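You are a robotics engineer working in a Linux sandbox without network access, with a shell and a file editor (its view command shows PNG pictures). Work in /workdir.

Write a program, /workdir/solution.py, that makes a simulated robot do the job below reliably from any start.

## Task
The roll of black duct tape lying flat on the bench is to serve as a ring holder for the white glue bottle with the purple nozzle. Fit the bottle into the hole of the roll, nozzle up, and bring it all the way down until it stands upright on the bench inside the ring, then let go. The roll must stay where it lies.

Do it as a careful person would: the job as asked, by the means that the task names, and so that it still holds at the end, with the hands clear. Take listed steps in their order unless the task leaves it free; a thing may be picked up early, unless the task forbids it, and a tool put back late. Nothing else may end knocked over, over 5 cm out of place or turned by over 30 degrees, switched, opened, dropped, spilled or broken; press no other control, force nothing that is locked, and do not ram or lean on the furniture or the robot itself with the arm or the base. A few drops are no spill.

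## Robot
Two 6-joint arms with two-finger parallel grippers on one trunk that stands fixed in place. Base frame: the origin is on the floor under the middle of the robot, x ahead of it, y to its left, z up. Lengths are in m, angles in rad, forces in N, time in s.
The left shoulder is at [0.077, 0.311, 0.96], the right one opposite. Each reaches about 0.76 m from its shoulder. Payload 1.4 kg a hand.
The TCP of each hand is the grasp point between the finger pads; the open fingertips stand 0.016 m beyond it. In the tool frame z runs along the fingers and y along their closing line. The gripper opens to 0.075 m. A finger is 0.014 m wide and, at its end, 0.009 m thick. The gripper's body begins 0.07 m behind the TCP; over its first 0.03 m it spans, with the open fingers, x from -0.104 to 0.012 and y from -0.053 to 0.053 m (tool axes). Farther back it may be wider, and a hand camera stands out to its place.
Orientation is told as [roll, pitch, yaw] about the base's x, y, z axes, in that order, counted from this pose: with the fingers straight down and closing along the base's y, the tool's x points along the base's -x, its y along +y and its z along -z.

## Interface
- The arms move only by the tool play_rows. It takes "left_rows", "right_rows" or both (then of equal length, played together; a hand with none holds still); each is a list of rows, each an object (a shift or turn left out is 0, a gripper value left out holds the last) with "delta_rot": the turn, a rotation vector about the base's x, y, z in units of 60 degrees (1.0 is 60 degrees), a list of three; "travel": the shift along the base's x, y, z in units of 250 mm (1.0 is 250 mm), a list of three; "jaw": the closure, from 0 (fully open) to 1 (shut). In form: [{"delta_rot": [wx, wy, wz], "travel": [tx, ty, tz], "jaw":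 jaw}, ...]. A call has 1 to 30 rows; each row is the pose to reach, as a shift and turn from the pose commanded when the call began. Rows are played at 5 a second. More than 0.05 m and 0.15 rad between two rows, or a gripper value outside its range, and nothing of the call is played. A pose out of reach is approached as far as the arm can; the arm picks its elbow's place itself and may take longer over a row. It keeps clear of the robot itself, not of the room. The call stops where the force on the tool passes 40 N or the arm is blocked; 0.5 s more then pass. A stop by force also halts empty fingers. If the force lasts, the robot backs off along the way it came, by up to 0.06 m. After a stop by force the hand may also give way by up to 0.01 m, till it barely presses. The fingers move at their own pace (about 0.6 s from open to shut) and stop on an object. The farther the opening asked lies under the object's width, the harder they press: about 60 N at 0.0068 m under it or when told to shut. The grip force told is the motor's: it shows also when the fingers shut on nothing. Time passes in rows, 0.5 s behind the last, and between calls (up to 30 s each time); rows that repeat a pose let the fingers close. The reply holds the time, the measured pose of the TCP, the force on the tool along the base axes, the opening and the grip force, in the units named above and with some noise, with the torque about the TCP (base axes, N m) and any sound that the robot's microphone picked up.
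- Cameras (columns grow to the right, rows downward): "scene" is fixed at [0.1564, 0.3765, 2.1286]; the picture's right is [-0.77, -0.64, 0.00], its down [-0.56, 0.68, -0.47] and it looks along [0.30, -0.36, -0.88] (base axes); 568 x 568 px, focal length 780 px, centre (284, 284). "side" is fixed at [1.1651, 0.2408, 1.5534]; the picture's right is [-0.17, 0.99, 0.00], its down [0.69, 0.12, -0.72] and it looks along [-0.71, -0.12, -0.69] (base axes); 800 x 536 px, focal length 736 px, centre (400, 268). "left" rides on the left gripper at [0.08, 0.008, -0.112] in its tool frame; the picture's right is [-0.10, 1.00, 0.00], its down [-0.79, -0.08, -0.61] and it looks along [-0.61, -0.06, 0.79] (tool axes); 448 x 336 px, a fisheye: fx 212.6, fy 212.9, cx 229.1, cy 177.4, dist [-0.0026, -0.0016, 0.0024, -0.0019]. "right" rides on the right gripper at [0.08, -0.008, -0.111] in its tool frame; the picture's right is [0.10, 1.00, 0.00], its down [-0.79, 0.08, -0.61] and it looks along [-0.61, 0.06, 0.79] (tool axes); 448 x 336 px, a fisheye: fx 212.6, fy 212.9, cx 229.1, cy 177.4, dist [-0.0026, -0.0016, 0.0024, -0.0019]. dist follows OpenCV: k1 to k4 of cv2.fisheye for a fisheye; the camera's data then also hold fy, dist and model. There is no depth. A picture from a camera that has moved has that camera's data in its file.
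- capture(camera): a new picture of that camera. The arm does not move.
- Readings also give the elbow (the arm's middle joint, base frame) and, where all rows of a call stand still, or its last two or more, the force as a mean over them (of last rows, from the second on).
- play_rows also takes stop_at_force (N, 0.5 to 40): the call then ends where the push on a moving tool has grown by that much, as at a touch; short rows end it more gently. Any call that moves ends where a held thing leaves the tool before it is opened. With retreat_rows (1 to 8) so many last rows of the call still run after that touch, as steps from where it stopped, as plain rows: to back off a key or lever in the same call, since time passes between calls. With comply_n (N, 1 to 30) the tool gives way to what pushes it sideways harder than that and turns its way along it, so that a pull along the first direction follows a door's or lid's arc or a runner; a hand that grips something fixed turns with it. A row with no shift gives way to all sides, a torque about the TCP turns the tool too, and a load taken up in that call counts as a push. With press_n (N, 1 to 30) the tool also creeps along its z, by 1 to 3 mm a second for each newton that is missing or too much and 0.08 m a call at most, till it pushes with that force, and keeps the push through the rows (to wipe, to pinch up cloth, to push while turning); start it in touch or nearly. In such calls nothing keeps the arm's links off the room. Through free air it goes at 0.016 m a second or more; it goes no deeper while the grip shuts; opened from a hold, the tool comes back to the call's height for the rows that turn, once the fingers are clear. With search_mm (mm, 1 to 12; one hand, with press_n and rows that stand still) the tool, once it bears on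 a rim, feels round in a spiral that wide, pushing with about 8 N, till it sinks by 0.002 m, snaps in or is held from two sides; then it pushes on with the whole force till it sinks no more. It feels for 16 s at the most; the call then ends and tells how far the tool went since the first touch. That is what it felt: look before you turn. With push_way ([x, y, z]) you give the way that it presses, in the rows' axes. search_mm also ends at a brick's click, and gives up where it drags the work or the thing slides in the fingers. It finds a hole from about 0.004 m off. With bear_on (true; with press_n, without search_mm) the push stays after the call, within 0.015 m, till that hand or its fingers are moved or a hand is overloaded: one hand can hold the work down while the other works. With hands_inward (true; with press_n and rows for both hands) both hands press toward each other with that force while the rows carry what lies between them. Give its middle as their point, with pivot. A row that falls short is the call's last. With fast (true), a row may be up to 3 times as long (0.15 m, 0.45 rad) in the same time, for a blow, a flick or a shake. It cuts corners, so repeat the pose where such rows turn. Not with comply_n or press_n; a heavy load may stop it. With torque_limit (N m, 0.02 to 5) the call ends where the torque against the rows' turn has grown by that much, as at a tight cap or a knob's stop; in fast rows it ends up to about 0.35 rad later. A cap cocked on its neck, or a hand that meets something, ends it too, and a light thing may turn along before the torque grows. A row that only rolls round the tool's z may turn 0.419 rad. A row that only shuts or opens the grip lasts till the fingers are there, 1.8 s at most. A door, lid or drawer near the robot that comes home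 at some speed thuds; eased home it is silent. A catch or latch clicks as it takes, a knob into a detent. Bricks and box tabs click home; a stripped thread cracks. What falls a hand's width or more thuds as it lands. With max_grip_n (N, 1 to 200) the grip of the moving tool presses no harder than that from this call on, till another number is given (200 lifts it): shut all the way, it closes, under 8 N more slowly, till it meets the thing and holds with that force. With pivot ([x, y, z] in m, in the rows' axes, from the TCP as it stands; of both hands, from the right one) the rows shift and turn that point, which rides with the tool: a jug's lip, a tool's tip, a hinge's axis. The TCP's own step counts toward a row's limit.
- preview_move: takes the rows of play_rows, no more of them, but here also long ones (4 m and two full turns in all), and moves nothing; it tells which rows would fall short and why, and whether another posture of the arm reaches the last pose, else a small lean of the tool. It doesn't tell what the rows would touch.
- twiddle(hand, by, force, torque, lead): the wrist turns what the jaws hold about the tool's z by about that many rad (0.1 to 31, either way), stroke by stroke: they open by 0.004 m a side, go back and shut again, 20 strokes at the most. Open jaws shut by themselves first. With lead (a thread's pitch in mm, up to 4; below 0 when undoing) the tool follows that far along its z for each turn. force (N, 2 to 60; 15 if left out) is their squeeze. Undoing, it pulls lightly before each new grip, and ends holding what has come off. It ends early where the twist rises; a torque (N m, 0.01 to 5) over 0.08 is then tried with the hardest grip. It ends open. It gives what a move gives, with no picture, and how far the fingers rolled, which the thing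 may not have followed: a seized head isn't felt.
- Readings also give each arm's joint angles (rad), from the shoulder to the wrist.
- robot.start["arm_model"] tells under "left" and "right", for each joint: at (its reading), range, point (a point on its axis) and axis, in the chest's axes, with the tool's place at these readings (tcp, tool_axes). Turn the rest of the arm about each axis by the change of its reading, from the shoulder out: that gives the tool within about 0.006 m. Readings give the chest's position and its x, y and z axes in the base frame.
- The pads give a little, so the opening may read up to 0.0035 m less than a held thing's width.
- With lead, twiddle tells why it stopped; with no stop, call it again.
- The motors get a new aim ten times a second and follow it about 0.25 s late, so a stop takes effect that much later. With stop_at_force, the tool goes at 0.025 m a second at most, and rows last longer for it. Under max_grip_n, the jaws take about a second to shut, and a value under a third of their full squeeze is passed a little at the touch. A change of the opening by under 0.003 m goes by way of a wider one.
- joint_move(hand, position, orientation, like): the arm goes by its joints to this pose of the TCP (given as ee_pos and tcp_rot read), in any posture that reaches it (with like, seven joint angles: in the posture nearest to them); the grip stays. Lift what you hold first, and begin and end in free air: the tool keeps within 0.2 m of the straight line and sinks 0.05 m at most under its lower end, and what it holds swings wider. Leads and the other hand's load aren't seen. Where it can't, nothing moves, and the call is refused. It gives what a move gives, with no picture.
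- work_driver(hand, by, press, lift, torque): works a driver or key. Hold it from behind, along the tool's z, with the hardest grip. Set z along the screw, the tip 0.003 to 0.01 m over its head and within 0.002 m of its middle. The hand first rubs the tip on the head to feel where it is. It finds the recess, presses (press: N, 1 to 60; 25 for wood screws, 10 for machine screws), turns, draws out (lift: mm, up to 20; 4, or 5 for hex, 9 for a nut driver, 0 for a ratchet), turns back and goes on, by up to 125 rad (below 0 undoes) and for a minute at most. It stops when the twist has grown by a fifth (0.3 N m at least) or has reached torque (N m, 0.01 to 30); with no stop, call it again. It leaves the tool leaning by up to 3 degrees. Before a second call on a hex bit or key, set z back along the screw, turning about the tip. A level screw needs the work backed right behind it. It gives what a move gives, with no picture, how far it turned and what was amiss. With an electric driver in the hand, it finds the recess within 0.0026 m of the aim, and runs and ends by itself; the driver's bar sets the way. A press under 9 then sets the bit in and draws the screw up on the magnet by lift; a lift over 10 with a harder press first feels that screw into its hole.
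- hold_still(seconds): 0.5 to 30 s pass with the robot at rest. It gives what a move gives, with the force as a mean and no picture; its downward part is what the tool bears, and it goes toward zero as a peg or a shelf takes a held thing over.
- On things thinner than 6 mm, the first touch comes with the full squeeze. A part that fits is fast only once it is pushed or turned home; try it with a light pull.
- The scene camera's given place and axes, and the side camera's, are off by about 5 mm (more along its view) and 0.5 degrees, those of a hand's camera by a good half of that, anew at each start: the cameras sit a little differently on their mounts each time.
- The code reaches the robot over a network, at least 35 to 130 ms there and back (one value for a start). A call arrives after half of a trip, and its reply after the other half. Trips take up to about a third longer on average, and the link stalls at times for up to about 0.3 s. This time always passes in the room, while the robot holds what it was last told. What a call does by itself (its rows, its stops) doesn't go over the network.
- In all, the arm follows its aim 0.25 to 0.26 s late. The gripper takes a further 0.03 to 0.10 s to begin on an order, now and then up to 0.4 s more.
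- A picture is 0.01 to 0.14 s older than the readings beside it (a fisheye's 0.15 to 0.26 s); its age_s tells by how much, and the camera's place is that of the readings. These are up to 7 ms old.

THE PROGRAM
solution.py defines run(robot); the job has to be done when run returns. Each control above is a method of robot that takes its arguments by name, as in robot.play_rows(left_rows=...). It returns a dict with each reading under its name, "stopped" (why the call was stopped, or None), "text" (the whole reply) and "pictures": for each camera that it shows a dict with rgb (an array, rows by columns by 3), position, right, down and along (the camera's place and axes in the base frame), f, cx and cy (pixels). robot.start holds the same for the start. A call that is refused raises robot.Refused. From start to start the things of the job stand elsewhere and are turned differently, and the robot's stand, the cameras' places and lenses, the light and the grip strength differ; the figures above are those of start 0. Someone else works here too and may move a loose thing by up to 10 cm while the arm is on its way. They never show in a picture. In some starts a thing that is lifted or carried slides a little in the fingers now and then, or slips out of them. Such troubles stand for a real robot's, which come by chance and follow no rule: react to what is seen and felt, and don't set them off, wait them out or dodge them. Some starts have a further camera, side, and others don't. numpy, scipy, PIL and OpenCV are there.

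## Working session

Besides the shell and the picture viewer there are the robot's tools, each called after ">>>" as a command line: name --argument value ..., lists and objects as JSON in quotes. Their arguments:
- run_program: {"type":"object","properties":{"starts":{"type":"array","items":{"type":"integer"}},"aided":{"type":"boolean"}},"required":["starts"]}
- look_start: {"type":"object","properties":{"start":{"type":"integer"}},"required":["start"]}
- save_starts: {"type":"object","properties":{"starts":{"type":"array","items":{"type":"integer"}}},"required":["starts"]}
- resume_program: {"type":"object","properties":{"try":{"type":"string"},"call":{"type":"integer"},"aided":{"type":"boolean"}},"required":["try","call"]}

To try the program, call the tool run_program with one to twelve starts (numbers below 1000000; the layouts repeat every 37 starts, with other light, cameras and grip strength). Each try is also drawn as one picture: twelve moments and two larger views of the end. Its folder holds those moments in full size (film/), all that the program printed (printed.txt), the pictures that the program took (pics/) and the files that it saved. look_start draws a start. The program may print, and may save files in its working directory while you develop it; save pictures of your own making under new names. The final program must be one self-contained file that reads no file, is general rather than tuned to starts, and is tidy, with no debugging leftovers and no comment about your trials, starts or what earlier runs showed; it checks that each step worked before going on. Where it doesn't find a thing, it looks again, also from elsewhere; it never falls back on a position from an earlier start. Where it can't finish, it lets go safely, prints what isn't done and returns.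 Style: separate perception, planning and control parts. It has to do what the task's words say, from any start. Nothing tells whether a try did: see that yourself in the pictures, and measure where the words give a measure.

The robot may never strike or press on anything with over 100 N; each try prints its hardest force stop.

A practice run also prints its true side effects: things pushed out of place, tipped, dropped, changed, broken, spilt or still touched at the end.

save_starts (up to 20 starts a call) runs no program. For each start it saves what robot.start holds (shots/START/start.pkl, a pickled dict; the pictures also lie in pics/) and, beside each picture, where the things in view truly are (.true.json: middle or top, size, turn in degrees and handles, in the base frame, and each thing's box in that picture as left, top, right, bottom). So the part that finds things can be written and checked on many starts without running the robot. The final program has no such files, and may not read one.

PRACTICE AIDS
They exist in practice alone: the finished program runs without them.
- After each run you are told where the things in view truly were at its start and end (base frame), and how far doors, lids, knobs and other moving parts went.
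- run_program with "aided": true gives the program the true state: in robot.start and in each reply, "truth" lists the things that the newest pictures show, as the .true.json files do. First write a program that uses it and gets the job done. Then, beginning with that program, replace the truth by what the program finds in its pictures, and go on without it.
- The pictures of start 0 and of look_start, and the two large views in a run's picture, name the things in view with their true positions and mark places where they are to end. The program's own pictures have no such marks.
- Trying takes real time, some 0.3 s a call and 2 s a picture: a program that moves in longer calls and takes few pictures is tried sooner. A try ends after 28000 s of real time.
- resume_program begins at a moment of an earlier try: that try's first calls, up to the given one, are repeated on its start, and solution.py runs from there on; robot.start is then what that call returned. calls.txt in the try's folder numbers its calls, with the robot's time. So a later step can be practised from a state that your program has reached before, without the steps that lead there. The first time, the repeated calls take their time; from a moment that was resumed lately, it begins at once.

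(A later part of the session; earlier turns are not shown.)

>>> run_program --starts '[2000,2001,2002,2003,2004,2005,2006,2007,2008,2009,2010,2011]'

```text
start 2000: the program ran to its end; ended at 108 s after 52 calls; force stops 0; side effects: none; picture: runs/037_start2000/film.png
truly, at the start (base frame, m): glue bottle middle [0.553, 0.183, 0.887], turned -98.0 degrees; strand board bench top middle [1.017, -0.35, 0.791], turned -90.0 degrees; duct tape roll middle [0.557, -0.04, 0.825], turned -52.0 degrees; pliers handle middle [0.604, -0.22, 0.809], turned to 0.0 degrees (shut 0.0, open 28.0); pliers middle [0.63, -0.223, 0.808], turned -121.0 degrees
truly, at the end (base frame, m): glue bottle middle [0.557, -0.04, 0.887], turned -136.0 degrees; strand board bench top middle [1.017, -0.35, 0.791], turned -90.0 degrees; duct tape roll middle [0.557, -0.04, 0.825], turned -52.0 degrees; pencil middle [0.375, -0.555, 0.804], turned -98.0 degrees; paint brush middle [0.31, -0.58, 0.808], turned 94.0 degrees; oil dish middle [0.155, -0.525, 0.82], turned -90.0 degrees; seam roller middle [0.569, -0.401, 0.812], turned -122.0 degrees; beeswax block middle [0.225, -0.64, 0.811], turned -78.0 degrees; eraser middle [0.425, -0.63, 0.806], turned -65.0 degrees; roller wheel middle [0.608, -0.339, 0.816], turned to -0.2 degrees (shut 0.0, open 360.0); pliers handle middle [0.604, -0.22, 0.809], turned to 0.0 degrees (shut 0.0, open 28.0); tape measure middle [0.623, -0.509, 0.817], turned -21.0 degrees; pliers middle [0.63, -0.223, 0.808], turned -121.0 degrees; tape release button middle [0.646, -0.482, 0.817], slid to -0.0 (shut 0.0, open 0.003); sponge middle [0.31, -0.75, 0.816]; spray bottle trigger middle [0.099, -0.766, 1.025], turned to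 -0.0 degrees (shut 0.0, open 20.0)
truly, parts that move: pliers handle turns from 0 (shut) to 28 (open) degrees: 0 at the start, 0 to 0 on the way, 0 at the end; roller wheel turns from 0 (shut) to 360 (open) degrees: -0.2 at the start, -0.2 to -0.2 on the way, -0.2 at the end; tape release button slides from 0 (shut) to 3 (open) mm: -0 at the start, -0 to -0 on the way, -0 at the end; measuring tape slides from 0 (shut) to 50 (open) mm: 44 at the start, 44 to 44 on the way, 44 at the end; spray bottle trigger turns from 0 (shut) to 20 (open) degrees: -0 at the start, -0 to -0 on the way, -0 at the end
Done: the bottle stands upright on the bench inside the roll.

start 2001: the program ran to its end; ended at 174 s after 84 calls; force stops 0; side effects: none; picture: runs/037_start2001/film.png
truly, at the start (base frame, m): glue bottle middle [0.631, 0.09, 0.887], turned 99.0 degrees; strand board bench top middle [1.117, -0.4, 0.791], turned -90.0 degrees; duct tape roll middle [0.679, -0.06, 0.825], turned -52.0 degrees
truly, at the end (base frame, m): glue bottle middle [0.68, -0.059, 0.887], turned 18.0 degrees; strand board bench top middle [1.117, -0.4, 0.791], turned -90.0 degrees; duct tape roll middle [0.679, -0.06, 0.825], turned -52.0 degrees; oil dish middle [0.255, -0.575, 0.82], turned -90.0 degrees; paint brush middle [0.41, -0.63, 0.808], turned 94.0 degrees; pencil middle [0.475, -0.605, 0.804], turned -98.0 degrees; beeswax block middle [0.325, -0.69, 0.811], turned -78.0 degrees
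truly, parts that move: pliers handle turns from 0 (shut) to 28 (open) degrees: 0 at the start, 0 to 0 on the way, 0 at the end; roller wheel turns from 0 (shut) to 360 (open) degrees: -0.2 at the start, -0.2 to -0.2 on the way, -0.2 at the end
Done: the bottle stands upright on the bench inside the roll.

start 2002: the program ran to its end; ended at 170 s after 87 calls; force stops 0; side effects: none; picture: runs/037_start2002/film.png
truly, at the start (base frame, m): glue bottle middle [0.56, 0.21, 0.887], turned -109.0 degrees; strand board bench top middle [1.017, -0.4, 0.791], turned -90.0 degrees; duct tape roll middle [0.594, -0.08, 0.825], turned -52.0 degrees; pliers handle middle [0.604, -0.27, 0.809], turned to 0.0 degrees (shut 0.0, open 28.0)
truly, at the end (base frame, m): glue bottle middle [0.596, -0.08, 0.887], turned -158.0 degrees; strand board bench top middle [1.017, -0.4, 0.791], turned -90.0 degrees; duct tape roll middle [0.594, -0.08, 0.825], turned -52.0 degrees; oil dish middle [0.155, -0.575, 0.82], turned -90.0 degrees; pencil middle [0.375, -0.605, 0.804], turned -98.0 degrees; paint brush middle [0.31, -0.63, 0.808], turned 94.0 degrees; seam roller middle [0.57, -0.451, 0.812], turned -122.0 degrees; roller wheel middle [0.609, -0.388, 0.816], turned to -0.2 degrees (shut 0.0, open 360.0); pliers handle middle [0.604, -0.27, 0.809], turned to 0.0 degrees (shut 0.0, open 28.0); pliers middle [0.63, -0.273, 0.808], turned -120.0 degrees; beeswax block middle [0.225, -0.69, 0.811], turned -78.0 degrees; eraser middle [0.425, -0.68, 0.806], turned -65.0 degrees; tape measure middle [0.623, -0.558, 0.817], turned -21.0 degrees
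truly, parts that move: pliers handle turns from 0 (shut) to 28 (open) degrees: 0 at the start, 0 to 0 on the way, 0 at the end; roller wheel turns from 0 (shut) to 360 (open) degrees: -0.2 at the start, -0.2 to -0.2 on the way, -0.2 at the end; tape release button slides from 0 (shut) to 3 (open) mm: -0 at the start, -0 to -0 on the way, -0 at the end
Done: the bottle stands upright on the bench inside the roll.

start 2003: the program ran to its end; ended at 98 s after 46 calls; force stops 0; side effects: none; picture: runs/037_start2003/film.png
truly, at the start (base frame, m): glue bottle middle [0.543, -0.026, 0.887], turned -17.0 degrees; strand board bench top middle [1.017, -0.45, 0.791], turned -90.0 degrees; duct tape roll middle [0.585, -0.141, 0.825], turned -52.0 degrees; pliers handle middle [0.604, -0.32, 0.809], turned to 0.0 degrees (shut 0.0, open 28.0); pliers middle [0.63, -0.323, 0.808], turned -121.0 degrees; roller wheel middle [0.608, -0.439, 0.816], turned to -0.2 degrees (shut 0.0, open 360.0); seam roller middle [0.569, -0.501, 0.812], turned -122.0 degrees
truly, at the end (base frame, m): glue bottle middle [0.585, -0.141, 0.887], turned -34.0 degrees; strand board bench top middle [1.017, -0.45, 0.791], turned -90.0 degrees; duct tape roll middle [0.585, -0.141, 0.825], turned -52.0 degrees; oil dish middle [0.155, -0.625, 0.82], turned -90.0 degrees; seam roller middle [0.569, -0.501, 0.812], turned -122.0 degrees; pencil middle [0.375, -0.655, 0.804], turned -98.0 degrees; pliers handle middle [0.604, -0.32, 0.809], turned to 0.0 degrees (shut 0.0, open 28.0); roller wheel middle [0.608, -0.439, 0.816], turned to -0.2 degrees (shut 0.0, open 360.0); paint brush middle [0.31, -0.68, 0.808], turned 94.0 degrees; pliers middle [0.63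, -0.323, 0.808], turned -121.0 degrees
truly, parts that move: pliers handle turns from 0 (shut) to 28 (open) degrees: 0 at the start, 0 to 0 on the way, 0 at the end; roller wheel turns from 0 (shut) to 360 (open) degrees: -0.2 at the start, -0.2 to -0.2 on the way, -0.2 at the end; tape release button slides from 0 (shut) to 3 (open) mm: -0 at the start, -0 to -0 on the way, -0 at the end
Done: the bottle stands upright on the bench inside the roll.

start 2004: the program ran to its end; ended at 234 s after 105 calls; force stops 0; side effects: none; picture: runs/037_start2004/film.png
truly, at the start (base frame, m): glue bottle middle [0.71, 0.019, 0.887], turned 110.0 degrees; strand board bench top middle [1.067, -0.4, 0.791], turned -90.0 degrees; duct tape roll middle [0.641, -0.101, 0.825], turned -52.0 degrees; pliers handle middle [0.654, -0.27, 0.809], turned to 0.0 degrees (shut 0.0, open 28.0); pliers middle [0.68, -0.273, 0.808], turned -121.0 degrees
truly, at the end (base frame, m): glue bottle middle [0.64, -0.099, 0.887], turned 149.0 degrees; strand board bench top middle [1.067, -0.4, 0.791], turned -90.0 degrees; duct tape roll middle [0.641, -0.101, 0.825], turned -52.0 degrees; oil dish middle [0.205, -0.575, 0.82], turned -90.0 degrees; paint brush middle [0.36, -0.63, 0.808], turned 94.0 degrees; pencil middle [0.425, -0.605, 0.804], turned -98.0 degrees; seam roller middle [0.619, -0.451, 0.812], turned -122.0 degrees; beeswax block middle [0.275, -0.69, 0.811], turned -78.0 degrees; roller wheel middle [0.658, -0.389, 0.816], turned to -0.2 degrees (shut 0.0, open 360.0); pliers handle middle [0.654, -0.27, 0.809], turned to 0.0 degrees (shut 0.0, open 28.0); eraser middle [0.475, -0.68, 0.806], turned -65.0 degrees; pliers middle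 [0.68, -0.273, 0.808], turned -121.0 degrees
truly, parts that move: pliers handle turns from 0 (shut) to 28 (open) degrees: 0 at the start, 0 to 0 on the way, 0 at the end; roller wheel turns from 0 (shut) to 360 (open) degrees: -0.2 at the start, -0.2 to -0.2 on the way, -0.2 at the end; tape release button slides from 0 (shut) to 3 (open) mm: -0 at the start, -0 to -0 on the way, -0 at the end; measuring tape slides from 0 (shut) to 50 (open) mm: 50 at the start, 44 to 50 on the way, 44 at the end
Setback: the grip closed from 0.029 m to 0.000 m
Done: the bottle stands upright on the bench inside the roll.

start 2005: the program ran to its end; ended at 106 s after 53 calls; force stops 0; side effects: none; picture: runs/037_start2005/film.png
truly, at the start (base frame, m): glue bottle middle [0.678, 0.126, 0.887], turned 24.0 degrees; strand board bench top middle [1.017, -0.4, 0.791], turned -90.0 degrees; duct tape roll middle [0.56, -0.031, 0.825], turned -52.0 degrees; pliers handle middle [0.604, -0.27, 0.809], turned to 0.0 degrees (shut 0.0, open 28.0); pliers middle [0.63, -0.273, 0.808], turned -121.0 degrees; roller wheel middle [0.608, -0.389, 0.816], turned to -0.2 degrees (shut 0.0, open 360.0)
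truly, at the end (base frame, m): glue bottle middle [0.561, -0.032, 0.887], turned -14.0 degrees; strand board bench top middle [1.017, -0.4, 0.791], turned -90.0 degrees; duct tape roll middle [0.56, -0.031, 0.825], turned -52.0 degrees; oil dish middle [0.155, -0.575, 0.82], turned -90.0 degrees; pencil middle [0.375, -0.605, 0.804], turned -98.0 degrees; paint brush middle [0.31, -0.63, 0.808], turned 94.0 degrees; seam roller middle [0.569, -0.451, 0.812], turned -122.0 degrees; roller wheel middle [0.608, -0.389, 0.816], turned to -0.2 degrees (shut 0.0, open 360.0); beeswax block middle [0.225, -0.69, 0.811], turned -78.0 degrees; pliers handle middle [0.604, -0.27, 0.809], turned to 0.0 degrees (shut 0.0, open 28.0); eraser middle [0.425, -0.68, 0.806], turned -65.0 degrees; pliers middle [0.63, -0.273, 0.808], turned -121.0 degrees; tape measure middle [0.623, -0.559, 0.817], turned -21.0 degrees; tape release button middle [0.646, -0.532, 0.817], slid to -0.0 (shut 0.0, open 0.003)
truly, parts that move: pliers handle turns from 0 (shut) to 28 (open) degrees: 0 at the start, 0 to 0 on the way, 0 at the end; roller wheel turns from 0 (shut) to 360 (open) degrees: -0.2 at the start, -0.2 to -0.2 on the way, -0.2 at the end; tape release button slides from 0 (shut) to 3 (open) mm: -0 at the start, -0 to -0 on the way, -0 at the end
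Done: the bottle stands upright on the bench inside the roll.

start 2006: the program ran to its end; ended at 117 s after 53 calls; force stops 0; side effects: none; picture: runs/037_start2006/film.png
truly, at the start (base frame, m): glue bottle middle [0.591, 0.166, 0.887], turned 101.0 degrees; strand board bench top middle [1.067, -0.4, 0.791], turned -90.0 degrees; duct tape roll middle [0.631, -0.062, 0.825], turned -52.0 degrees
truly, at the end (base frame, m): glue bottle middle [0.631, -0.061, 0.887], turned 136.0 degrees; strand board bench top middle [1.067, -0.4, 0.791], turned -90.0 degrees; duct tape roll middle [0.631, -0.062, 0.825], turned -52.0 degrees; oil dish middle [0.205, -0.575, 0.82], turned -90.0 degrees; paint brush middle [0.36, -0.63, 0.808], turned 94.0 degrees; pencil middle [0.425, -0.605, 0.804], turned -98.0 degrees; beeswax block middle [0.275, -0.69, 0.811], turned -78.0 degrees; seam roller middle [0.62, -0.451, 0.812], turned -122.0 degrees; roller wheel middle [0.659, -0.388, 0.816], turned to -0.2 degrees (shut 0.0, open 360.0); eraser middle [0.475, -0.68, 0.806], turned -65.0 degrees; pliers handle middle [0.654, -0.27, 0.809], turned to 0.0 degrees (shut 0.0, open 28.0)
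truly, parts that move: pliers handle turns from 0 (shut) to 28 (open) degrees: 0 at the start, 0 to 0 on the way, 0 at the end; roller wheel turns from 0 (shut) to 360 (open) degrees: -0.2 at the start, -0.2 to -0.2 on the way, -0.2 at the end; tape release button slides from 0 (shut) to 3 (open) mm: -0 at the start, -0 to -0 on the way, -0 at the end
Done: the bottle stands upright on the bench inside the roll.

start 2007: the program ran to its end; ended at 172 s after 87 calls; force stops 0; side effects: none; picture: runs/037_start2007/film.png
truly, at the start (base frame, m): glue bottle middle [0.686, 0.209, 0.887], turned 156.0 degrees; strand board bench top middle [1.067, -0.4, 0.791], turned -90.0 degrees; duct tape roll middle [0.683, -0.109, 0.825], turned -52.0 degrees; pliers handle middle [0.654, -0.27, 0.809], turned to 0.0 degrees (shut 0.0, open 28.0)
truly, at the end (base frame, m): glue bottle middle [0.684, -0.109, 0.887], turned -164.0 degrees; strand board bench top middle [1.067, -0.4, 0.791], turned -90.0 degrees; duct tape roll middle [0.683, -0.109, 0.825], turned -52.0 degrees; oil dish middle [0.205, -0.575, 0.82], turned -90.0 degrees; paint brush middle [0.36, -0.63, 0.808], turned 94.0 degrees; pencil middle [0.425, -0.605, 0.804], turned -98.0 degrees; beeswax block middle [0.275, -0.69, 0.811], turned -78.0 degrees; seam roller middle [0.619, -0.451, 0.812], turned -122.0 degrees; roller wheel middle [0.658, -0.389, 0.816], turned to -0.2 degrees (shut 0.0, open 360.0); eraser middle [0.475, -0.68, 0.806], turned -65.0 degrees; pliers handle middle [0.654, -0.27, 0.809], turned to 0.0 degrees (shut 0.0, open 28.0)
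truly, parts that move: pliers handle turns from 0 (shut) to 28 (open) degrees: 0 at the start, 0 to 0 on the way, 0 at the end; roller wheel turns from 0 (shut) to 360 (open) degrees: -0.2 at the start, -0.2 to -0.2 on the way, -0.2 at the end; measuring tape slides from 0 (shut) to 50 (open) mm: 50 at the start, 44 to 50 on the way, 50 at the end; tape release button slides from 0 (shut) to 3 (open) mm: -0 at the start, -0 to -0 on the way, -0 at the end
Done: the bottle stands upright on the bench inside the roll.

start 2008: the program ran to its end; ended at 105 s after 56 calls; force stops 0; side effects: none; picture: runs/037_start2008/film.png
truly, at the start (base frame, m): glue bottle middle [0.575, 0.25, 0.887], turned 24.0 degrees; strand board bench top middle [1.017, -0.35, 0.791], turned -90.0 degrees; duct tape roll middle [0.604, -0.043, 0.825], turned -52.0 degrees; pliers handle middle [0.604, -0.22, 0.809], turned to 0.0 degrees (shut 0.0, open 28.0)
truly, at the end (base frame, m): glue bottle middle [0.602, -0.042, 0.887], turned -11.0 degrees; strand board bench top middle [1.017, -0.35, 0.791], turned -90.0 degrees; duct tape roll middle [0.604, -0.043, 0.825], turned -52.0 degrees; oil dish middle [0.155, -0.525, 0.82], turned -90.0 degrees; pencil middle [0.375, -0.555, 0.804], turned -98.0 degrees; paint brush middle [0.31, -0.58, 0.808], turned 94.0 degrees; seam roller middle [0.569, -0.401, 0.812], turned -122.0 degrees; eraser middle [0.425, -0.63, 0.806], turned -65.0 degrees; roller wheel middle [0.608, -0.339, 0.816], turned to -0.2 degrees (shut 0.0, open 360.0); pliers handle middle [0.604, -0.22, 0.809], turned to 0.0 degrees (shut 0.0, open 28.0); tape measure middle [0.623, -0.509, 0.817], turned -21.0 degrees; pliers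 middle [0.63, -0.223, 0.808], turned -121.0 degrees; tape release button middle [0.646, -0.482, 0.817], slid to -0.0 (shut 0.0, open 0.003)
truly, parts that move: pliers handle turns from 0 (shut) to 28 (open) degrees: 0 at the start, 0 to 0 on the way, 0 at the end; roller wheel turns from 0 (shut) to 360 (open) degrees: -0.2 at the start, -0.2 to -0.2 on the way, -0.2 at the end; tape release button slides from 0 (shut) to 3 (open) mm: -0 at the start, -0 to -0 on the way, -0 at the end; measuring tape slides from 0 (shut) to 50 (open) mm: 44 at the start, 44 to 44 on the way, 44 at the end
Done: the bottle stands upright on the bench inside the roll.

start 2009: the program ran to its end; ended at 97 s after 50 calls; force stops 0; side effects: none; picture: runs/037_start2009/film.png
truly, at the start (base frame, m): glue bottle middle [0.706, 0.178, 0.887], turned 12.0 degrees; strand board bench top middle [1.067, -0.35, 0.791], turned -90.0 degrees; duct tape roll middle [0.627, -0.013, 0.825], turned -52.0 degrees; pliers handle middle [0.654, -0.22, 0.809], turned to 0.0 degrees (shut 0.0, open 28.0); pliers middle [0.68, -0.223, 0.808], turned -121.0 degrees
truly, at the end (base frame, m): glue bottle middle [0.627, -0.013, 0.887], turned -17.0 degrees; strand board bench top middle [1.067, -0.35, 0.791], turned -90.0 degrees; duct tape roll middle [0.627, -0.013, 0.825], turned -52.0 degrees; paint brush middle [0.36, -0.58, 0.808], turned 94.0 degrees; pencil middle [0.425, -0.555, 0.804], turned -98.0 degrees; seam roller middle [0.619, -0.401, 0.812], turned -122.0 degrees; eraser middle [0.475, -0.63, 0.806], turned -65.0 degrees; roller wheel middle [0.658, -0.339, 0.816], turned to -0.2 degrees (shut 0.0, open 360.0)
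truly, parts that move: pliers handle turns from 0 (shut) to 28 (open) degrees: 0 at the start, 0 to 0 on the way, 0 at the end; roller wheel turns from 0 (shut) to 360 (open) degrees: -0.2 at the start, -0.2 to -0.2 on the way, -0.2 at the end; measuring tape slides from 0 (shut) to 50 (open) mm: 44 at the start, 44 to 44 on the way, 44 at the end; tape release button slides from 0 (shut) to 3 (open) mm: -0 at the start, -0 to -0 on the way, -0 at the end
Done: the bottle stands upright on the bench inside the roll.

start 2010: the program ran to its end; ended at 107 s after 53 calls; force stops 0; side effects: none; picture: runs/037_start2010/film.png
truly, at the start (base frame, m): glue bottle middle [0.614, -0.019, 0.887], turned -120.0 degrees; strand board bench top middle [1.067, -0.45, 0.791], turned -90.0 degrees; duct tape roll middle [0.655, -0.142, 0.825], turned -52.0 degrees; pliers handle middle [0.654, -0.32, 0.809], turned to 0.0 degrees (shut 0.0, open 28.0)
truly, at the end (base frame, m): glue bottle middle [0.656, -0.141, 0.887], turned -152.0 degrees; strand board bench top middle [1.067, -0.45, 0.791], turned -90.0 degrees; duct tape roll middle [0.655, -0.142, 0.825], turned -52.0 degrees; oil dish middle [0.205, -0.625, 0.82], turned -90.0 degrees; paint brush middle [0.36, -0.68, 0.808], turned 94.0 degrees; pencil middle [0.425, -0.655, 0.804], turned -98.0 degrees; seam roller middle [0.619, -0.501, 0.812], turned -122.0 degrees; pliers handle middle [0.654, -0.32, 0.809], turned to 0.0 degrees (shut 0.0, open 28.0); roller wheel middle [0.658, -0.439, 0.816], turned to -0.2 degrees (shut 0.0, open 360.0); pliers middle [0.68, -0.323, 0.808], turned -121.0 degrees
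truly, parts that move: pliers handle turns from 0 (shut) to 28 (open) degrees: 0 at the start, 0 to 0 on the way, 0 at the end; roller wheel turns from 0 (shut) to 360 (open) degrees: -0.2 at the start, -0.2 to -0.2 on the way, -0.2 at the end; tape release button slides from 0 (shut) to 3 (open) mm: -0 at the start, -0 to -0 on the way, -0 at the end
Done: the bottle stands upright on the bench inside the roll.

start 2011: the program ran to its end; ended at 165 s after 85 calls; force stops 0; side effects: none; picture: runs/037_start2011/film.png
truly, at the start (base frame, m): glue bottle middle [0.75, 0.158, 0.887], turned -122.0 degrees; strand board bench top middle [1.117, -0.45, 0.791], turned -90.0 degrees; duct tape roll middle [0.703, -0.151, 0.825], turned -52.0 degrees
truly, at the end (base frame, m): glue bottle middle [0.704, -0.152, 0.887], turned -161.0 degrees; strand board bench top middle [1.117, -0.45, 0.791], turned -90.0 degrees; duct tape roll middle [0.704, -0.151, 0.825], turned -52.0 degrees; oil dish middle [0.255, -0.625, 0.82], turned -90.0 degrees; paint brush middle [0.41, -0.68, 0.808], turned 94.0 degrees; pencil middle [0.475, -0.655, 0.804], turned -98.0 degrees; seam roller middle [0.669, -0.501, 0.812], turned -122.0 degrees
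truly, parts that move: pliers handle turns from 0 (shut) to 28 (open) degrees: 0 at the start, 0 to 0 on the way, 0 at the end; roller wheel turns from 0 (shut) to 360 (open) degrees: -0.2 at the start, -0.2 to -0.2 on the way, -0.2 at the end; tape release button slides from 0 (shut) to 3 (open) mm: -0 at the start, -0 to -0 on the way, -0 at the end
Done: the bottle stands upright on the bench inside the roll.
```

View /workdir/runs/037_start2004/film.png

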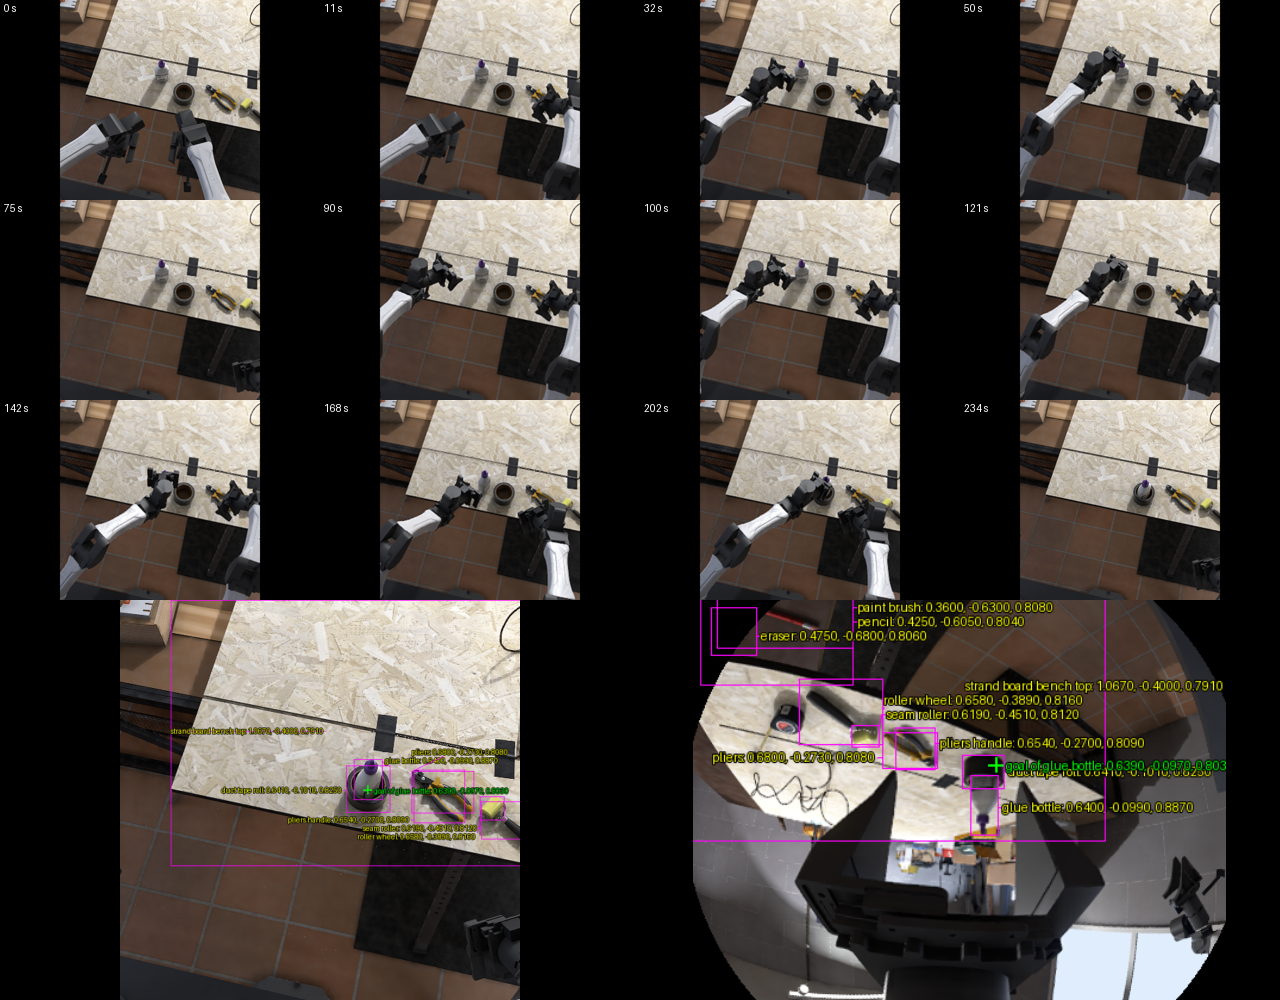

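```bash
cd /workdir; ls runs/037_start2004; cat runs/037_start2004/calls.txt | head -60
```

```text
calls.txt
film
film.png
pics
printed.txt
solution.py
1 0.1 s capture
2 5.2 s joint_move
3 11.3 s play_rows
4 13.1 s play_rows
5 14.0 s joint_move
6 20.1 s play_rows
7 22.9 s play_rows
8 23.0 s capture
9 26.0 s capture
10 26.1 s capture
11 31.7 s play_rows
12 31.8 s capture
13 31.9 s capture
14 39.1 s play_rows
15 39.2 s capture
16 39.3 s capture
17 41.9 s play_rows
18 44.7 s play_rows
19 48.1 s play_rows
20 48.9 s joint_move
21 50.1 s play_rows
22 51.8 s play_rows
23 57.8 s play_rows
24 60.5 s play_rows
25 66.7 s play_rows
26 68.9 s play_rows
27 74.6 s play_rows
28 74.7 s capture
29 84.2 s play_rows
30 90.2 s play_rows
31 90.3 s capture
32 93.8 s capture
33 93.9 s capture
34 99.5 s play_rows
35 99.6 s capture
36 99.8 s capture
37 106.5 s play_rows
38 106.6 s capture
39 106.8 s capture
40 110.3 s play_rows
41 112.9 s play_rows
42 113.0 s capture
43 113.1 s capture
44 116.2 s play_rows
45 118.4 s play_rows
46 120.7 s play_rows
47 122.9 s play_rows
48 125.1 s play_rows
49 127.4 s play_rows
50 129.6 s play_rows
51 131.8 s play_rows
52 134.1 s play_rows
53 134.2 s capture
54 134.3 s capture
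55 138.6 s play_rows
56 139.8 s play_rows
57 139.9 s capture
58 140.1 s capture
59 142.1 s play_rows
60 148.0 s play_rows
```

>>> run_program --starts '[2012,2013,2014,2015,2016,2017,2018,2019,2020,2021,2022,2023]'

```text
start 2012: the program ran to its end; ended at 159 s after 78 calls; force stops 0; side effects: none; picture: runs/038_start2012/film.png
truly, at the start (base frame, m): glue bottle middle [0.639, -0.025, 0.887], turned -55.0 degrees; strand board bench top middle [1.067, -0.45, 0.791], turned -90.0 degrees; duct tape roll middle [0.638, -0.149, 0.825], turned -52.0 degrees; pliers handle middle [0.654, -0.32, 0.809], turned to 0.0 degrees (shut 0.0, open 28.0)
truly, at the end (base frame, m): glue bottle middle [0.638, -0.151, 0.887], turned -10.0 degrees; strand board bench top middle [1.067, -0.45, 0.791], turned -90.0 degrees; duct tape roll middle [0.638, -0.149, 0.825], turned -52.0 degrees; oil dish middle [0.205, -0.625, 0.82], turned -90.0 degrees; paint brush middle [0.36, -0.68, 0.808], turned 94.0 degrees; pencil middle [0.425, -0.655, 0.804], turned -98.0 degrees; seam roller middle [0.619, -0.501, 0.812], turned -122.0 degrees; pliers handle middle [0.654, -0.32, 0.809], turned to 0.0 degrees (shut 0.0, open 28.0); roller wheel middle [0.658, -0.439, 0.816], turned to -0.2 degrees (shut 0.0, open 360.0); pliers middle [0.68, -0.323, 0.808], turned -121.0 degrees
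truly, parts that move: pliers handle turns from 0 (shut) to 28 (open) degrees: 0 at the start, 0 to 0 on the way, 0 at the end; roller wheel turns from 0 (shut) to 360 (open) degrees: -0.2 at the start, -0.2 to -0.2 on the way, -0.2 at the end
Done: the bottle stands upright on the bench inside the roll.

start 2013: the program ran to its end; ended at 105 s after 50 calls; force stops 0; side effects: none; picture: runs/038_start2013/film.png
truly, at the start (base frame, m): glue bottle middle [0.629, 0.122, 0.887], turned -65.0 degrees; strand board bench top middle [1.117, -0.4, 0.791], turned -90.0 degrees; duct tape roll middle [0.648, -0.068, 0.825], turned -52.0 degrees
truly, at the end (base frame, m): glue bottle middle [0.648, -0.069, 0.887], turned -30.0 degrees; strand board bench top middle [1.117, -0.4, 0.791], turned -90.0 degrees; duct tape roll middle [0.648, -0.068, 0.825], turned -52.0 degrees; oil dish middle [0.255, -0.575, 0.82], turned -90.0 degrees; paint brush middle [0.41, -0.63, 0.808], turned 94.0 degrees; pencil middle [0.475, -0.605, 0.804], turned -98.0 degrees; beeswax block middle [0.325, -0.69, 0.811], turned -78.0 degrees; seam roller middle [0.669, -0.451, 0.812], turned -122.0 degrees
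truly, parts that move: pliers handle turns from 0 (shut) to 28 (open) degrees: 0 at the start, 0 to 0 on the way, 0 at the end; roller wheel turns from 0 (shut) to 360 (open) degrees: -0.2 at the start, -0.2 to -0.2 on the way, -0.2 at the end; tape release button slides from 0 (shut) to 3 (open) mm: -0 at the start, -0 to -0 on the way, -0 at the end
Done: the bottle stands upright on the bench inside the roll.

start 2014: the program ran to its end; ended at 101 s after 48 calls; force stops 0; side effects: none; picture: runs/038_start2014/film.png
truly, at the start (base frame, m): glue bottle middle [0.615, 0.118, 0.887], turned -168.0 degrees; strand board bench top middle [1.017, -0.35, 0.791], turned -90.0 degrees; duct tape roll middle [0.594, -0.043, 0.825], turned -52.0 degrees; pliers handle middle [0.604, -0.22, 0.809], turned to 0.0 degrees (shut 0.0, open 28.0); pliers middle [0.63, -0.223, 0.808], turned -120.0 degrees
truly, at the end (base frame, m): glue bottle middle [0.594, -0.043, 0.887], turned 166.0 degrees; strand board bench top middle [1.017, -0.35, 0.791], turned -90.0 degrees; duct tape roll middle [0.594, -0.043, 0.825], turned -52.0 degrees; pencil middle [0.375, -0.555, 0.804], turned -98.0 degrees; paint brush middle [0.31, -0.58, 0.808], turned 94.0 degrees; seam roller middle [0.57, -0.401, 0.812], turned -122.0 degrees; eraser middle [0.425, -0.63, 0.806], turned -65.0 degrees; roller wheel middle [0.609, -0.338, 0.816], turned to -0.2 degrees (shut 0.0, open 360.0); pliers handle middle [0.604, -0.22, 0.809], turned to 0.0 degrees (shut 0.0, open 28.0); tape measure middle [0.623, -0.508, 0.817], turned -21.0 degrees; pliers middle [0.63, -0.223, 0.808], turned -120.0 degrees; tape release button middle [0.646, -0.481, 0.817], slid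 to -0.0 (shut 0.0, open 0.003)
truly, parts that move: pliers handle turns from 0 (shut) to 28 (open) degrees: 0 at the start, 0 to 0 on the way, 0 at the end; roller wheel turns from 0 (shut) to 360 (open) degrees: -0.2 at the start, -0.2 to -0.2 on the way, -0.2 at the end; tape release button slides from 0 (shut) to 3 (open) mm: -0 at the start, -0 to -0 on the way, -0 at the end; measuring tape slides from 0 (shut) to 50 (open) mm: 44 at the start, 44 to 44 on the way, 44 at the end
Done: the bottle stands upright on the bench inside the roll.

start 2015: the program ran to its end; ended at 171 s after 83 calls; force stops 0; side effects: none; picture: runs/038_start2015/film.png
truly, at the start (base frame, m): glue bottle middle [0.704, 0.145, 0.887], turned 87.0 degrees; strand board bench top middle [1.067, -0.4, 0.791], turned -90.0 degrees; duct tape roll middle [0.642, -0.052, 0.825], turned -52.0 degrees
truly, at the end (base frame, m): glue bottle middle [0.644, -0.051, 0.887], turned 27.0 degrees; strand board bench top middle [1.067, -0.4, 0.791], turned -90.0 degrees; duct tape roll middle [0.642, -0.052, 0.825], turned -52.0 degrees; oil dish middle [0.205, -0.575, 0.82], turned -90.0 degrees; paint brush middle [0.36, -0.63, 0.808], turned 94.0 degrees; pencil middle [0.425, -0.605, 0.804], turned -98.0 degrees; beeswax block middle [0.275, -0.69, 0.811], turned -78.0 degrees; seam roller middle [0.62, -0.451, 0.812], turned -122.0 degrees; roller wheel middle [0.659, -0.388, 0.816], turned to -0.2 degrees (shut 0.0, open 360.0); eraser middle [0.475, -0.68, 0.806], turned -65.0 degrees; pliers handle middle [0.654, -0.27, 0.809], turned to 0.0 degrees (shut 0.0, open 28.0)
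truly, parts that move: pliers handle turns from 0 (shut) to 28 (open) degrees: 0 at the start, 0 to 0 on the way, 0 at the end; roller wheel turns from 0 (shut) to 360 (open) degrees: -0.2 at the start, -0.2 to -0.2 on the way, -0.2 at the end; tape release button slides from 0 (shut) to 3 (open) mm: -0 at the start, -0 to -0 on the way, -0 at the end
Done: the bottle stands upright on the bench inside the roll.

start 2016: the program ran to its end; ended at 99 s after 46 calls; force stops 0; side effects: none; picture: runs/038_start2016/film.png
truly, at the start (base frame, m): glue bottle middle [0.612, 0.143, 0.887], turned -7.0 degrees; strand board bench top middle [1.067, -0.35, 0.791], turned -90.0 degrees; duct tape roll middle [0.647, -0.029, 0.825], turned -52.0 degrees
truly, at the end (base frame, m): glue bottle middle [0.647, -0.027, 0.887], turned -22.0 degrees; strand board bench top middle [1.067, -0.35, 0.791], turned -90.0 degrees; duct tape roll middle [0.647, -0.029, 0.825], turned -52.0 degrees; paint brush middle [0.36, -0.58, 0.808], turned 94.0 degrees; pencil middle [0.425, -0.555, 0.804], turned -98.0 degrees; seam roller middle [0.62, -0.401, 0.812], turned -122.0 degrees; eraser middle [0.475, -0.63, 0.806], turned -65.0 degrees; roller wheel middle [0.659, -0.338, 0.816], turned to -0.2 degrees (shut 0.0, open 360.0)
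truly, parts that move: pliers handle turns from 0 (shut) to 28 (open) degrees: 0 at the start, 0 to 0 on the way, 0 at the end; roller wheel turns from 0 (shut) to 360 (open) degrees: -0.2 at the start, -0.2 to -0.2 on the way, -0.2 at the end; tape release button slides from 0 (shut) to 3 (open) mm: -0 at the start, -0 to -0 on the way, -0 at the end
Done: the bottle stands upright on the bench inside the roll.

start 2017: the program ran to its end; ended at 98 s after 49 calls; force stops 0; side effects: none; picture: runs/038_start2017/film.png
truly, at the start (base frame, m): glue bottle middle [0.582, 0.086, 0.887], turned -56.0 degrees; strand board bench top middle [1.067, -0.4, 0.791], turned -90.0 degrees; duct tape roll middle [0.6, -0.094, 0.825], turned -52.0 degrees; pliers handle middle [0.654, -0.27, 0.809], turned to 0.0 degrees (shut 0.0, open 28.0); pliers middle [0.68, -0.273, 0.808], turned -121.0 degrees
truly, at the end (base frame, m): glue bottle middle [0.599, -0.095, 0.887], turned -37.0 degrees; strand board bench top middle [1.067, -0.4, 0.791], turned -90.0 degrees; duct tape roll middle [0.6, -0.094, 0.825], turned -52.0 degrees; oil dish middle [0.205, -0.575, 0.82], turned -90.0 degrees; paint brush middle [0.36, -0.63, 0.808], turned 94.0 degrees; pencil middle [0.425, -0.605, 0.804], turned -98.0 degrees; seam roller middle [0.619, -0.451, 0.812], turned -122.0 degrees; beeswax block middle [0.275, -0.69, 0.811], turned -78.0 degrees; roller wheel middle [0.658, -0.389, 0.816], turned to -0.2 degrees (shut 0.0, open 360.0); pliers handle middle [0.654, -0.27, 0.809], turned to 0.0 degrees (shut 0.0, open 28.0); eraser middle [0.475, -0.68, 0.806], turned -65.0 degrees; pliers middle [0.68, -0.273, 0.808], turned -121.0 degrees
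truly, parts that move: pliers handle turns from 0 (shut) to 28 (open) degrees: 0 at the start, 0 to 0 on the way, 0 at the end; roller wheel turns from 0 (shut) to 360 (open) degrees: -0.2 at the start, -0.2 to -0.2 on the way, -0.2 at the end; tape release button slides from 0 (shut) to 3 (open) mm: -0 at the start, -0 to -0 on the way, -0 at the end
Done: the bottle stands upright on the bench inside the roll.

start 2018: the program ran to its end; ended at 94 s after 47 calls; force stops 0; side effects: none; picture: runs/038_start2018/film.png
truly, at the start (base frame, m): glue bottle middle [0.553, 0.118, 0.887], turned -63.0 degrees; strand board bench top middle [1.017, -0.4, 0.791], turned -90.0 degrees; duct tape roll middle [0.593, -0.067, 0.825], turned -52.0 degrees; pliers handle middle [0.604, -0.27, 0.809], turned to 0.0 degrees (shut 0.0, open 28.0)
truly, at the end (base frame, m): glue bottle middle [0.592, -0.068, 0.887], turned -47.0 degrees; strand board bench top middle [1.017, -0.4, 0.791], turned -90.0 degrees; duct tape roll middle [0.593, -0.067, 0.825], turned -52.0 degrees; pencil middle [0.375, -0.605, 0.804], turned -98.0 degrees; paint brush middle [0.31, -0.63, 0.808], turned 94.0 degrees; seam roller middle [0.569, -0.451, 0.812], turned -122.0 degrees; roller wheel middle [0.608, -0.389, 0.816], turned to -0.2 degrees (shut 0.0, open 360.0); pliers handle middle [0.604, -0.27, 0.809], turned to 0.0 degrees (shut 0.0, open 28.0); pliers middle [0.63, -0.273, 0.808], turned -121.0 degrees; beeswax block middle [0.225, -0.69, 0.811], turned -78.0 degrees; eraser middle [0.425, -0.68, 0.806], turned -65.0 degrees; tape measure middle [0.623, -0.559, 0.817], turned -21.0 degrees
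truly, parts that move: pliers handle turns from 0 (shut) to 28 (open) degrees: 0 at the start, 0 to 0 on the way, 0 at the end; roller wheel turns from 0 (shut) to 360 (open) degrees: -0.2 at the start, -0.2 to -0.2 on the way, -0.2 at the end; tape release button slides from 0 (shut) to 3 (open) mm: -0 at the start, -0 to -0 on the way, -0 at the end
Done: the bottle stands upright on the bench inside the roll.

start 2019: the program ran to its end; ended at 114 s after 56 calls; force stops 0; side effects: none; picture: runs/038_start2019/film.png
truly, at the start (base frame, m): glue bottle middle [0.623, 0.141, 0.887], turned -156.0 degrees; strand board bench top middle [1.067, -0.4, 0.791], turned -90.0 degrees; duct tape roll middle [0.683, -0.059, 0.825], turned -52.0 degrees
truly, at the end (base frame, m): glue bottle middle [0.685, -0.059, 0.887], turned -159.0 degrees; strand board bench top middle [1.067, -0.4, 0.791], turned -90.0 degrees; duct tape roll middle [0.683, -0.059, 0.825], turned -52.0 degrees; oil dish middle [0.205, -0.575, 0.82], turned -90.0 degrees; paint brush middle [0.36, -0.63, 0.808], turned 94.0 degrees; pencil middle [0.425, -0.605, 0.804], turned -98.0 degrees; seam roller middle [0.619, -0.451, 0.812], turned -122.0 degrees; beeswax block middle [0.275, -0.69, 0.811], turned -78.0 degrees; roller wheel middle [0.658, -0.389, 0.816], turned to -0.2 degrees (shut 0.0, open 360.0); pliers handle middle [0.654, -0.27, 0.809], turned to 0.0 degrees (shut 0.0, open 28.0); eraser middle [0.475, -0.68, 0.806], turned -65.0 degrees; pliers middle [0.68, -0.273, 0.808], turned -121.0 degrees
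truly, parts that move: pliers handle turns from 0 (shut) to 28 (open) degrees: 0 at the start, 0 to 0 on the way, 0 at the end; roller wheel turns from 0 (shut) to 360 (open) degrees: -0.2 at the start, -0.2 to -0.2 on the way, -0.2 at the end; tape release button slides from 0 (shut) to 3 (open) mm: -0 at the start, -0 to -0 on the way, -0 at the end
Done: the bottle stands upright on the bench inside the roll.

start 2020: the program ran to its end; ended at 315 s after 134 calls; force stops 0; side effects: none; picture: runs/038_start2020/film.png
truly, at the start (base frame, m): glue bottle middle [0.65, 0.193, 0.887], turned -91.0 degrees; strand board bench top middle [1.067, -0.4, 0.791], turned -90.0 degrees; duct tape roll middle [0.615, -0.088, 0.825], turned -52.0 degrees
truly, at the end (base frame, m): glue bottle middle [0.617, -0.089, 0.887], turned -160.0 degrees; strand board bench top middle [1.067, -0.4, 0.791], turned -90.0 degrees; duct tape roll middle [0.615, -0.088, 0.825], turned -52.0 degrees; oil dish middle [0.205, -0.575, 0.82], turned -90.0 degrees; paint brush middle [0.36, -0.63, 0.808], turned 94.0 degrees; pencil middle [0.425, -0.605, 0.804], turned -98.0 degrees; seam roller middle [0.62, -0.451, 0.812], turned -122.0 degrees; beeswax block middle [0.275, -0.69, 0.811], turned -78.0 degrees; roller wheel middle [0.659, -0.388, 0.816], turned to -0.2 degrees (shut 0.0, open 360.0); pliers handle middle [0.654, -0.27, 0.809], turned to 0.0 degrees (shut 0.0, open 28.0); eraser middle [0.475, -0.68, 0.806], turned -65.0 degrees
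truly, parts that move: pliers handle turns from 0 (shut) to 28 (open) degrees: 0 at the start, 0 to 0 on the way, 0 at the end; roller wheel turns from 0 (shut) to 360 (open) degrees: -0.2 at the start, -0.2 to -0.2 on the way, -0.2 at the end; tape release button slides from 0 (shut) to 3 (open) mm: -0 at the start, -0 to -0 on the way, -0 at the end
Setback: the grip closed from 0.029 m to 0.012 m
Setback: the grip closed from 0.029 m to 0.009 m
Done: the bottle stands upright on the bench inside the roll.

start 2021: the program ran to its end; ended at 100 s after 46 calls; force stops 0; side effects: none; picture: runs/038_start2021/film.png
truly, at the start (base frame, m): glue bottle middle [0.68, 0.024, 0.887], turned -29.0 degrees; strand board bench top middle [1.067, -0.45, 0.791], turned -90.0 degrees; duct tape roll middle [0.655, -0.099, 0.825], turned -52.0 degrees
truly, at the end (base frame, m): glue bottle middle [0.655, -0.1, 0.887], turned -37.0 degrees; strand board bench top middle [1.067, -0.45, 0.791], turned -90.0 degrees; duct tape roll middle [0.655, -0.099, 0.825], turned -52.0 degrees; oil dish middle [0.205, -0.625, 0.82], turned -90.0 degrees; paint brush middle [0.36, -0.68, 0.808], turned 94.0 degrees; pencil middle [0.425, -0.655, 0.804], turned -98.0 degrees; seam roller middle [0.619, -0.501, 0.812], turned -122.0 degrees; pliers handle middle [0.654, -0.32, 0.809], turned to 0.0 degrees (shut 0.0, open 28.0); roller wheel middle [0.658, -0.439, 0.816], turned to -0.2 degrees (shut 0.0, open 360.0); beeswax block middle [0.275, -0.74, 0.811], turned -78.0 degrees
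truly, parts that move: pliers handle turns from 0 (shut) to 28 (open) degrees: 0 at the start, 0 to 0 on the way, 0 at the end; roller wheel turns from 0 (shut) to 360 (open) degrees: -0.2 at the start, -0.2 to -0.2 on the way, -0.2 at the end; tape release button slides from 0 (shut) to 3 (open) mm: -0 at the start, -0 to -0 on the way, -0 at the end
Done: the bottle stands upright on the bench inside the roll.

start 2022: the program ran to its end; ended at 403 s after 158 calls; force stops 0; side effects: none; picture: runs/038_start2022/film.png
truly, at the start (base frame, m): glue bottle middle [0.653, 0.151, 0.887], turned 22.0 degrees; strand board bench top middle [1.067, -0.45, 0.791], turned -90.0 degrees; duct tape roll middle [0.653, -0.15, 0.825], turned -52.0 degrees
truly, at the end (base frame, m): glue bottle middle [0.656, -0.15, 0.887], turned 16.0 degrees; strand board bench top middle [1.067, -0.45, 0.791], turned -90.0 degrees; duct tape roll middle [0.653, -0.15, 0.825], turned -52.0 degrees; oil dish middle [0.205, -0.625, 0.82], turned -90.0 degrees; paint brush middle [0.36, -0.68, 0.808], turned 94.0 degrees; pencil middle [0.425, -0.655, 0.804], turned -98.0 degrees; seam roller middle [0.619, -0.501, 0.812], turned -122.0 degrees; pliers handle middle [0.654, -0.32, 0.809], turned to 0.0 degrees (shut 0.0, open 28.0); roller wheel middle [0.658, -0.439, 0.816], turned to -0.2 degrees (shut 0.0, open 360.0); beeswax block middle [0.275, -0.74, 0.811], turned -78.0 degrees; pliers middle [0.68, -0.323, 0.808], turned -121.0 degrees
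truly, parts that move: pliers handle turns from 0 (shut) to 28 (open) degrees: 0 at the start, 0 to 0 on the way, 0 at the end; roller wheel turns from 0 (shut) to 360 (open) degrees: -0.2 at the start, -0.2 to -0.2 on the way, -0.2 at the end; tape release button slides from 0 (shut) to 3 (open) mm: -0 at the start, -0 to -0 on the way, -0 at the end; measuring tape slides from 0 (shut) to 50 (open) mm: 44 at the start, 44 to 44 on the way, 44 at the end
Setback: the grip closed from 0.029 m to 0.010 m
Setback: the grip closed from 0.029 m to 0.008 m
Setback: the grip closed from 0.041 m to 0.029 m
Done: the bottle stands upright on the bench inside the roll.

start 2023: the program ran to its end; ended at 105 s after 52 calls; force stops 0; side effects: none; picture: runs/038_start2023/film.png
truly, at the start (base frame, m): glue bottle middle [0.63, 0.067, 0.887], turned -15.0 degrees; strand board bench top middle [1.067, -0.4, 0.791], turned -90.0 degrees; duct tape roll middle [0.669, -0.072, 0.825], turned -52.0 degrees; pliers handle middle [0.654, -0.27, 0.809], turned to 0.0 degrees (shut 0.0, open 28.0)
truly, at the end (base frame, m): glue bottle middle [0.669, -0.073, 0.887], turned 16.0 degrees; strand board bench top middle [1.067, -0.4, 0.791], turned -90.0 degrees; duct tape roll middle [0.669, -0.072, 0.825], turned -52.0 degrees; oil dish middle [0.205, -0.575, 0.82], turned -90.0 degrees; paint brush middle [0.36, -0.63, 0.808], turned 94.0 degrees; pencil middle [0.425, -0.605, 0.804], turned -98.0 degrees; beeswax block middle [0.275, -0.69, 0.811], turned -78.0 degrees; seam roller middle [0.619, -0.451, 0.812], turned -122.0 degrees; roller wheel middle [0.658, -0.389, 0.816], turned to -0.2 degrees (shut 0.0, open 360.0); eraser middle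 [0.475, -0.68, 0.806], turned -65.0 degrees; pliers handle middle [0.654, -0.27, 0.809], turned to 0.0 degrees (shut 0.0, open 28.0)
truly, parts that move: pliers handle turns from 0 (shut) to 28 (open) degrees: 0 at the start, 0 to 0 on the way, 0 at the end; roller wheel turns from 0 (shut) to 360 (open) degrees: -0.2 at the start, -0.2 to -0.2 on the way, -0.2 at the end
Done: the bottle stands upright on the bench inside the roll.
```

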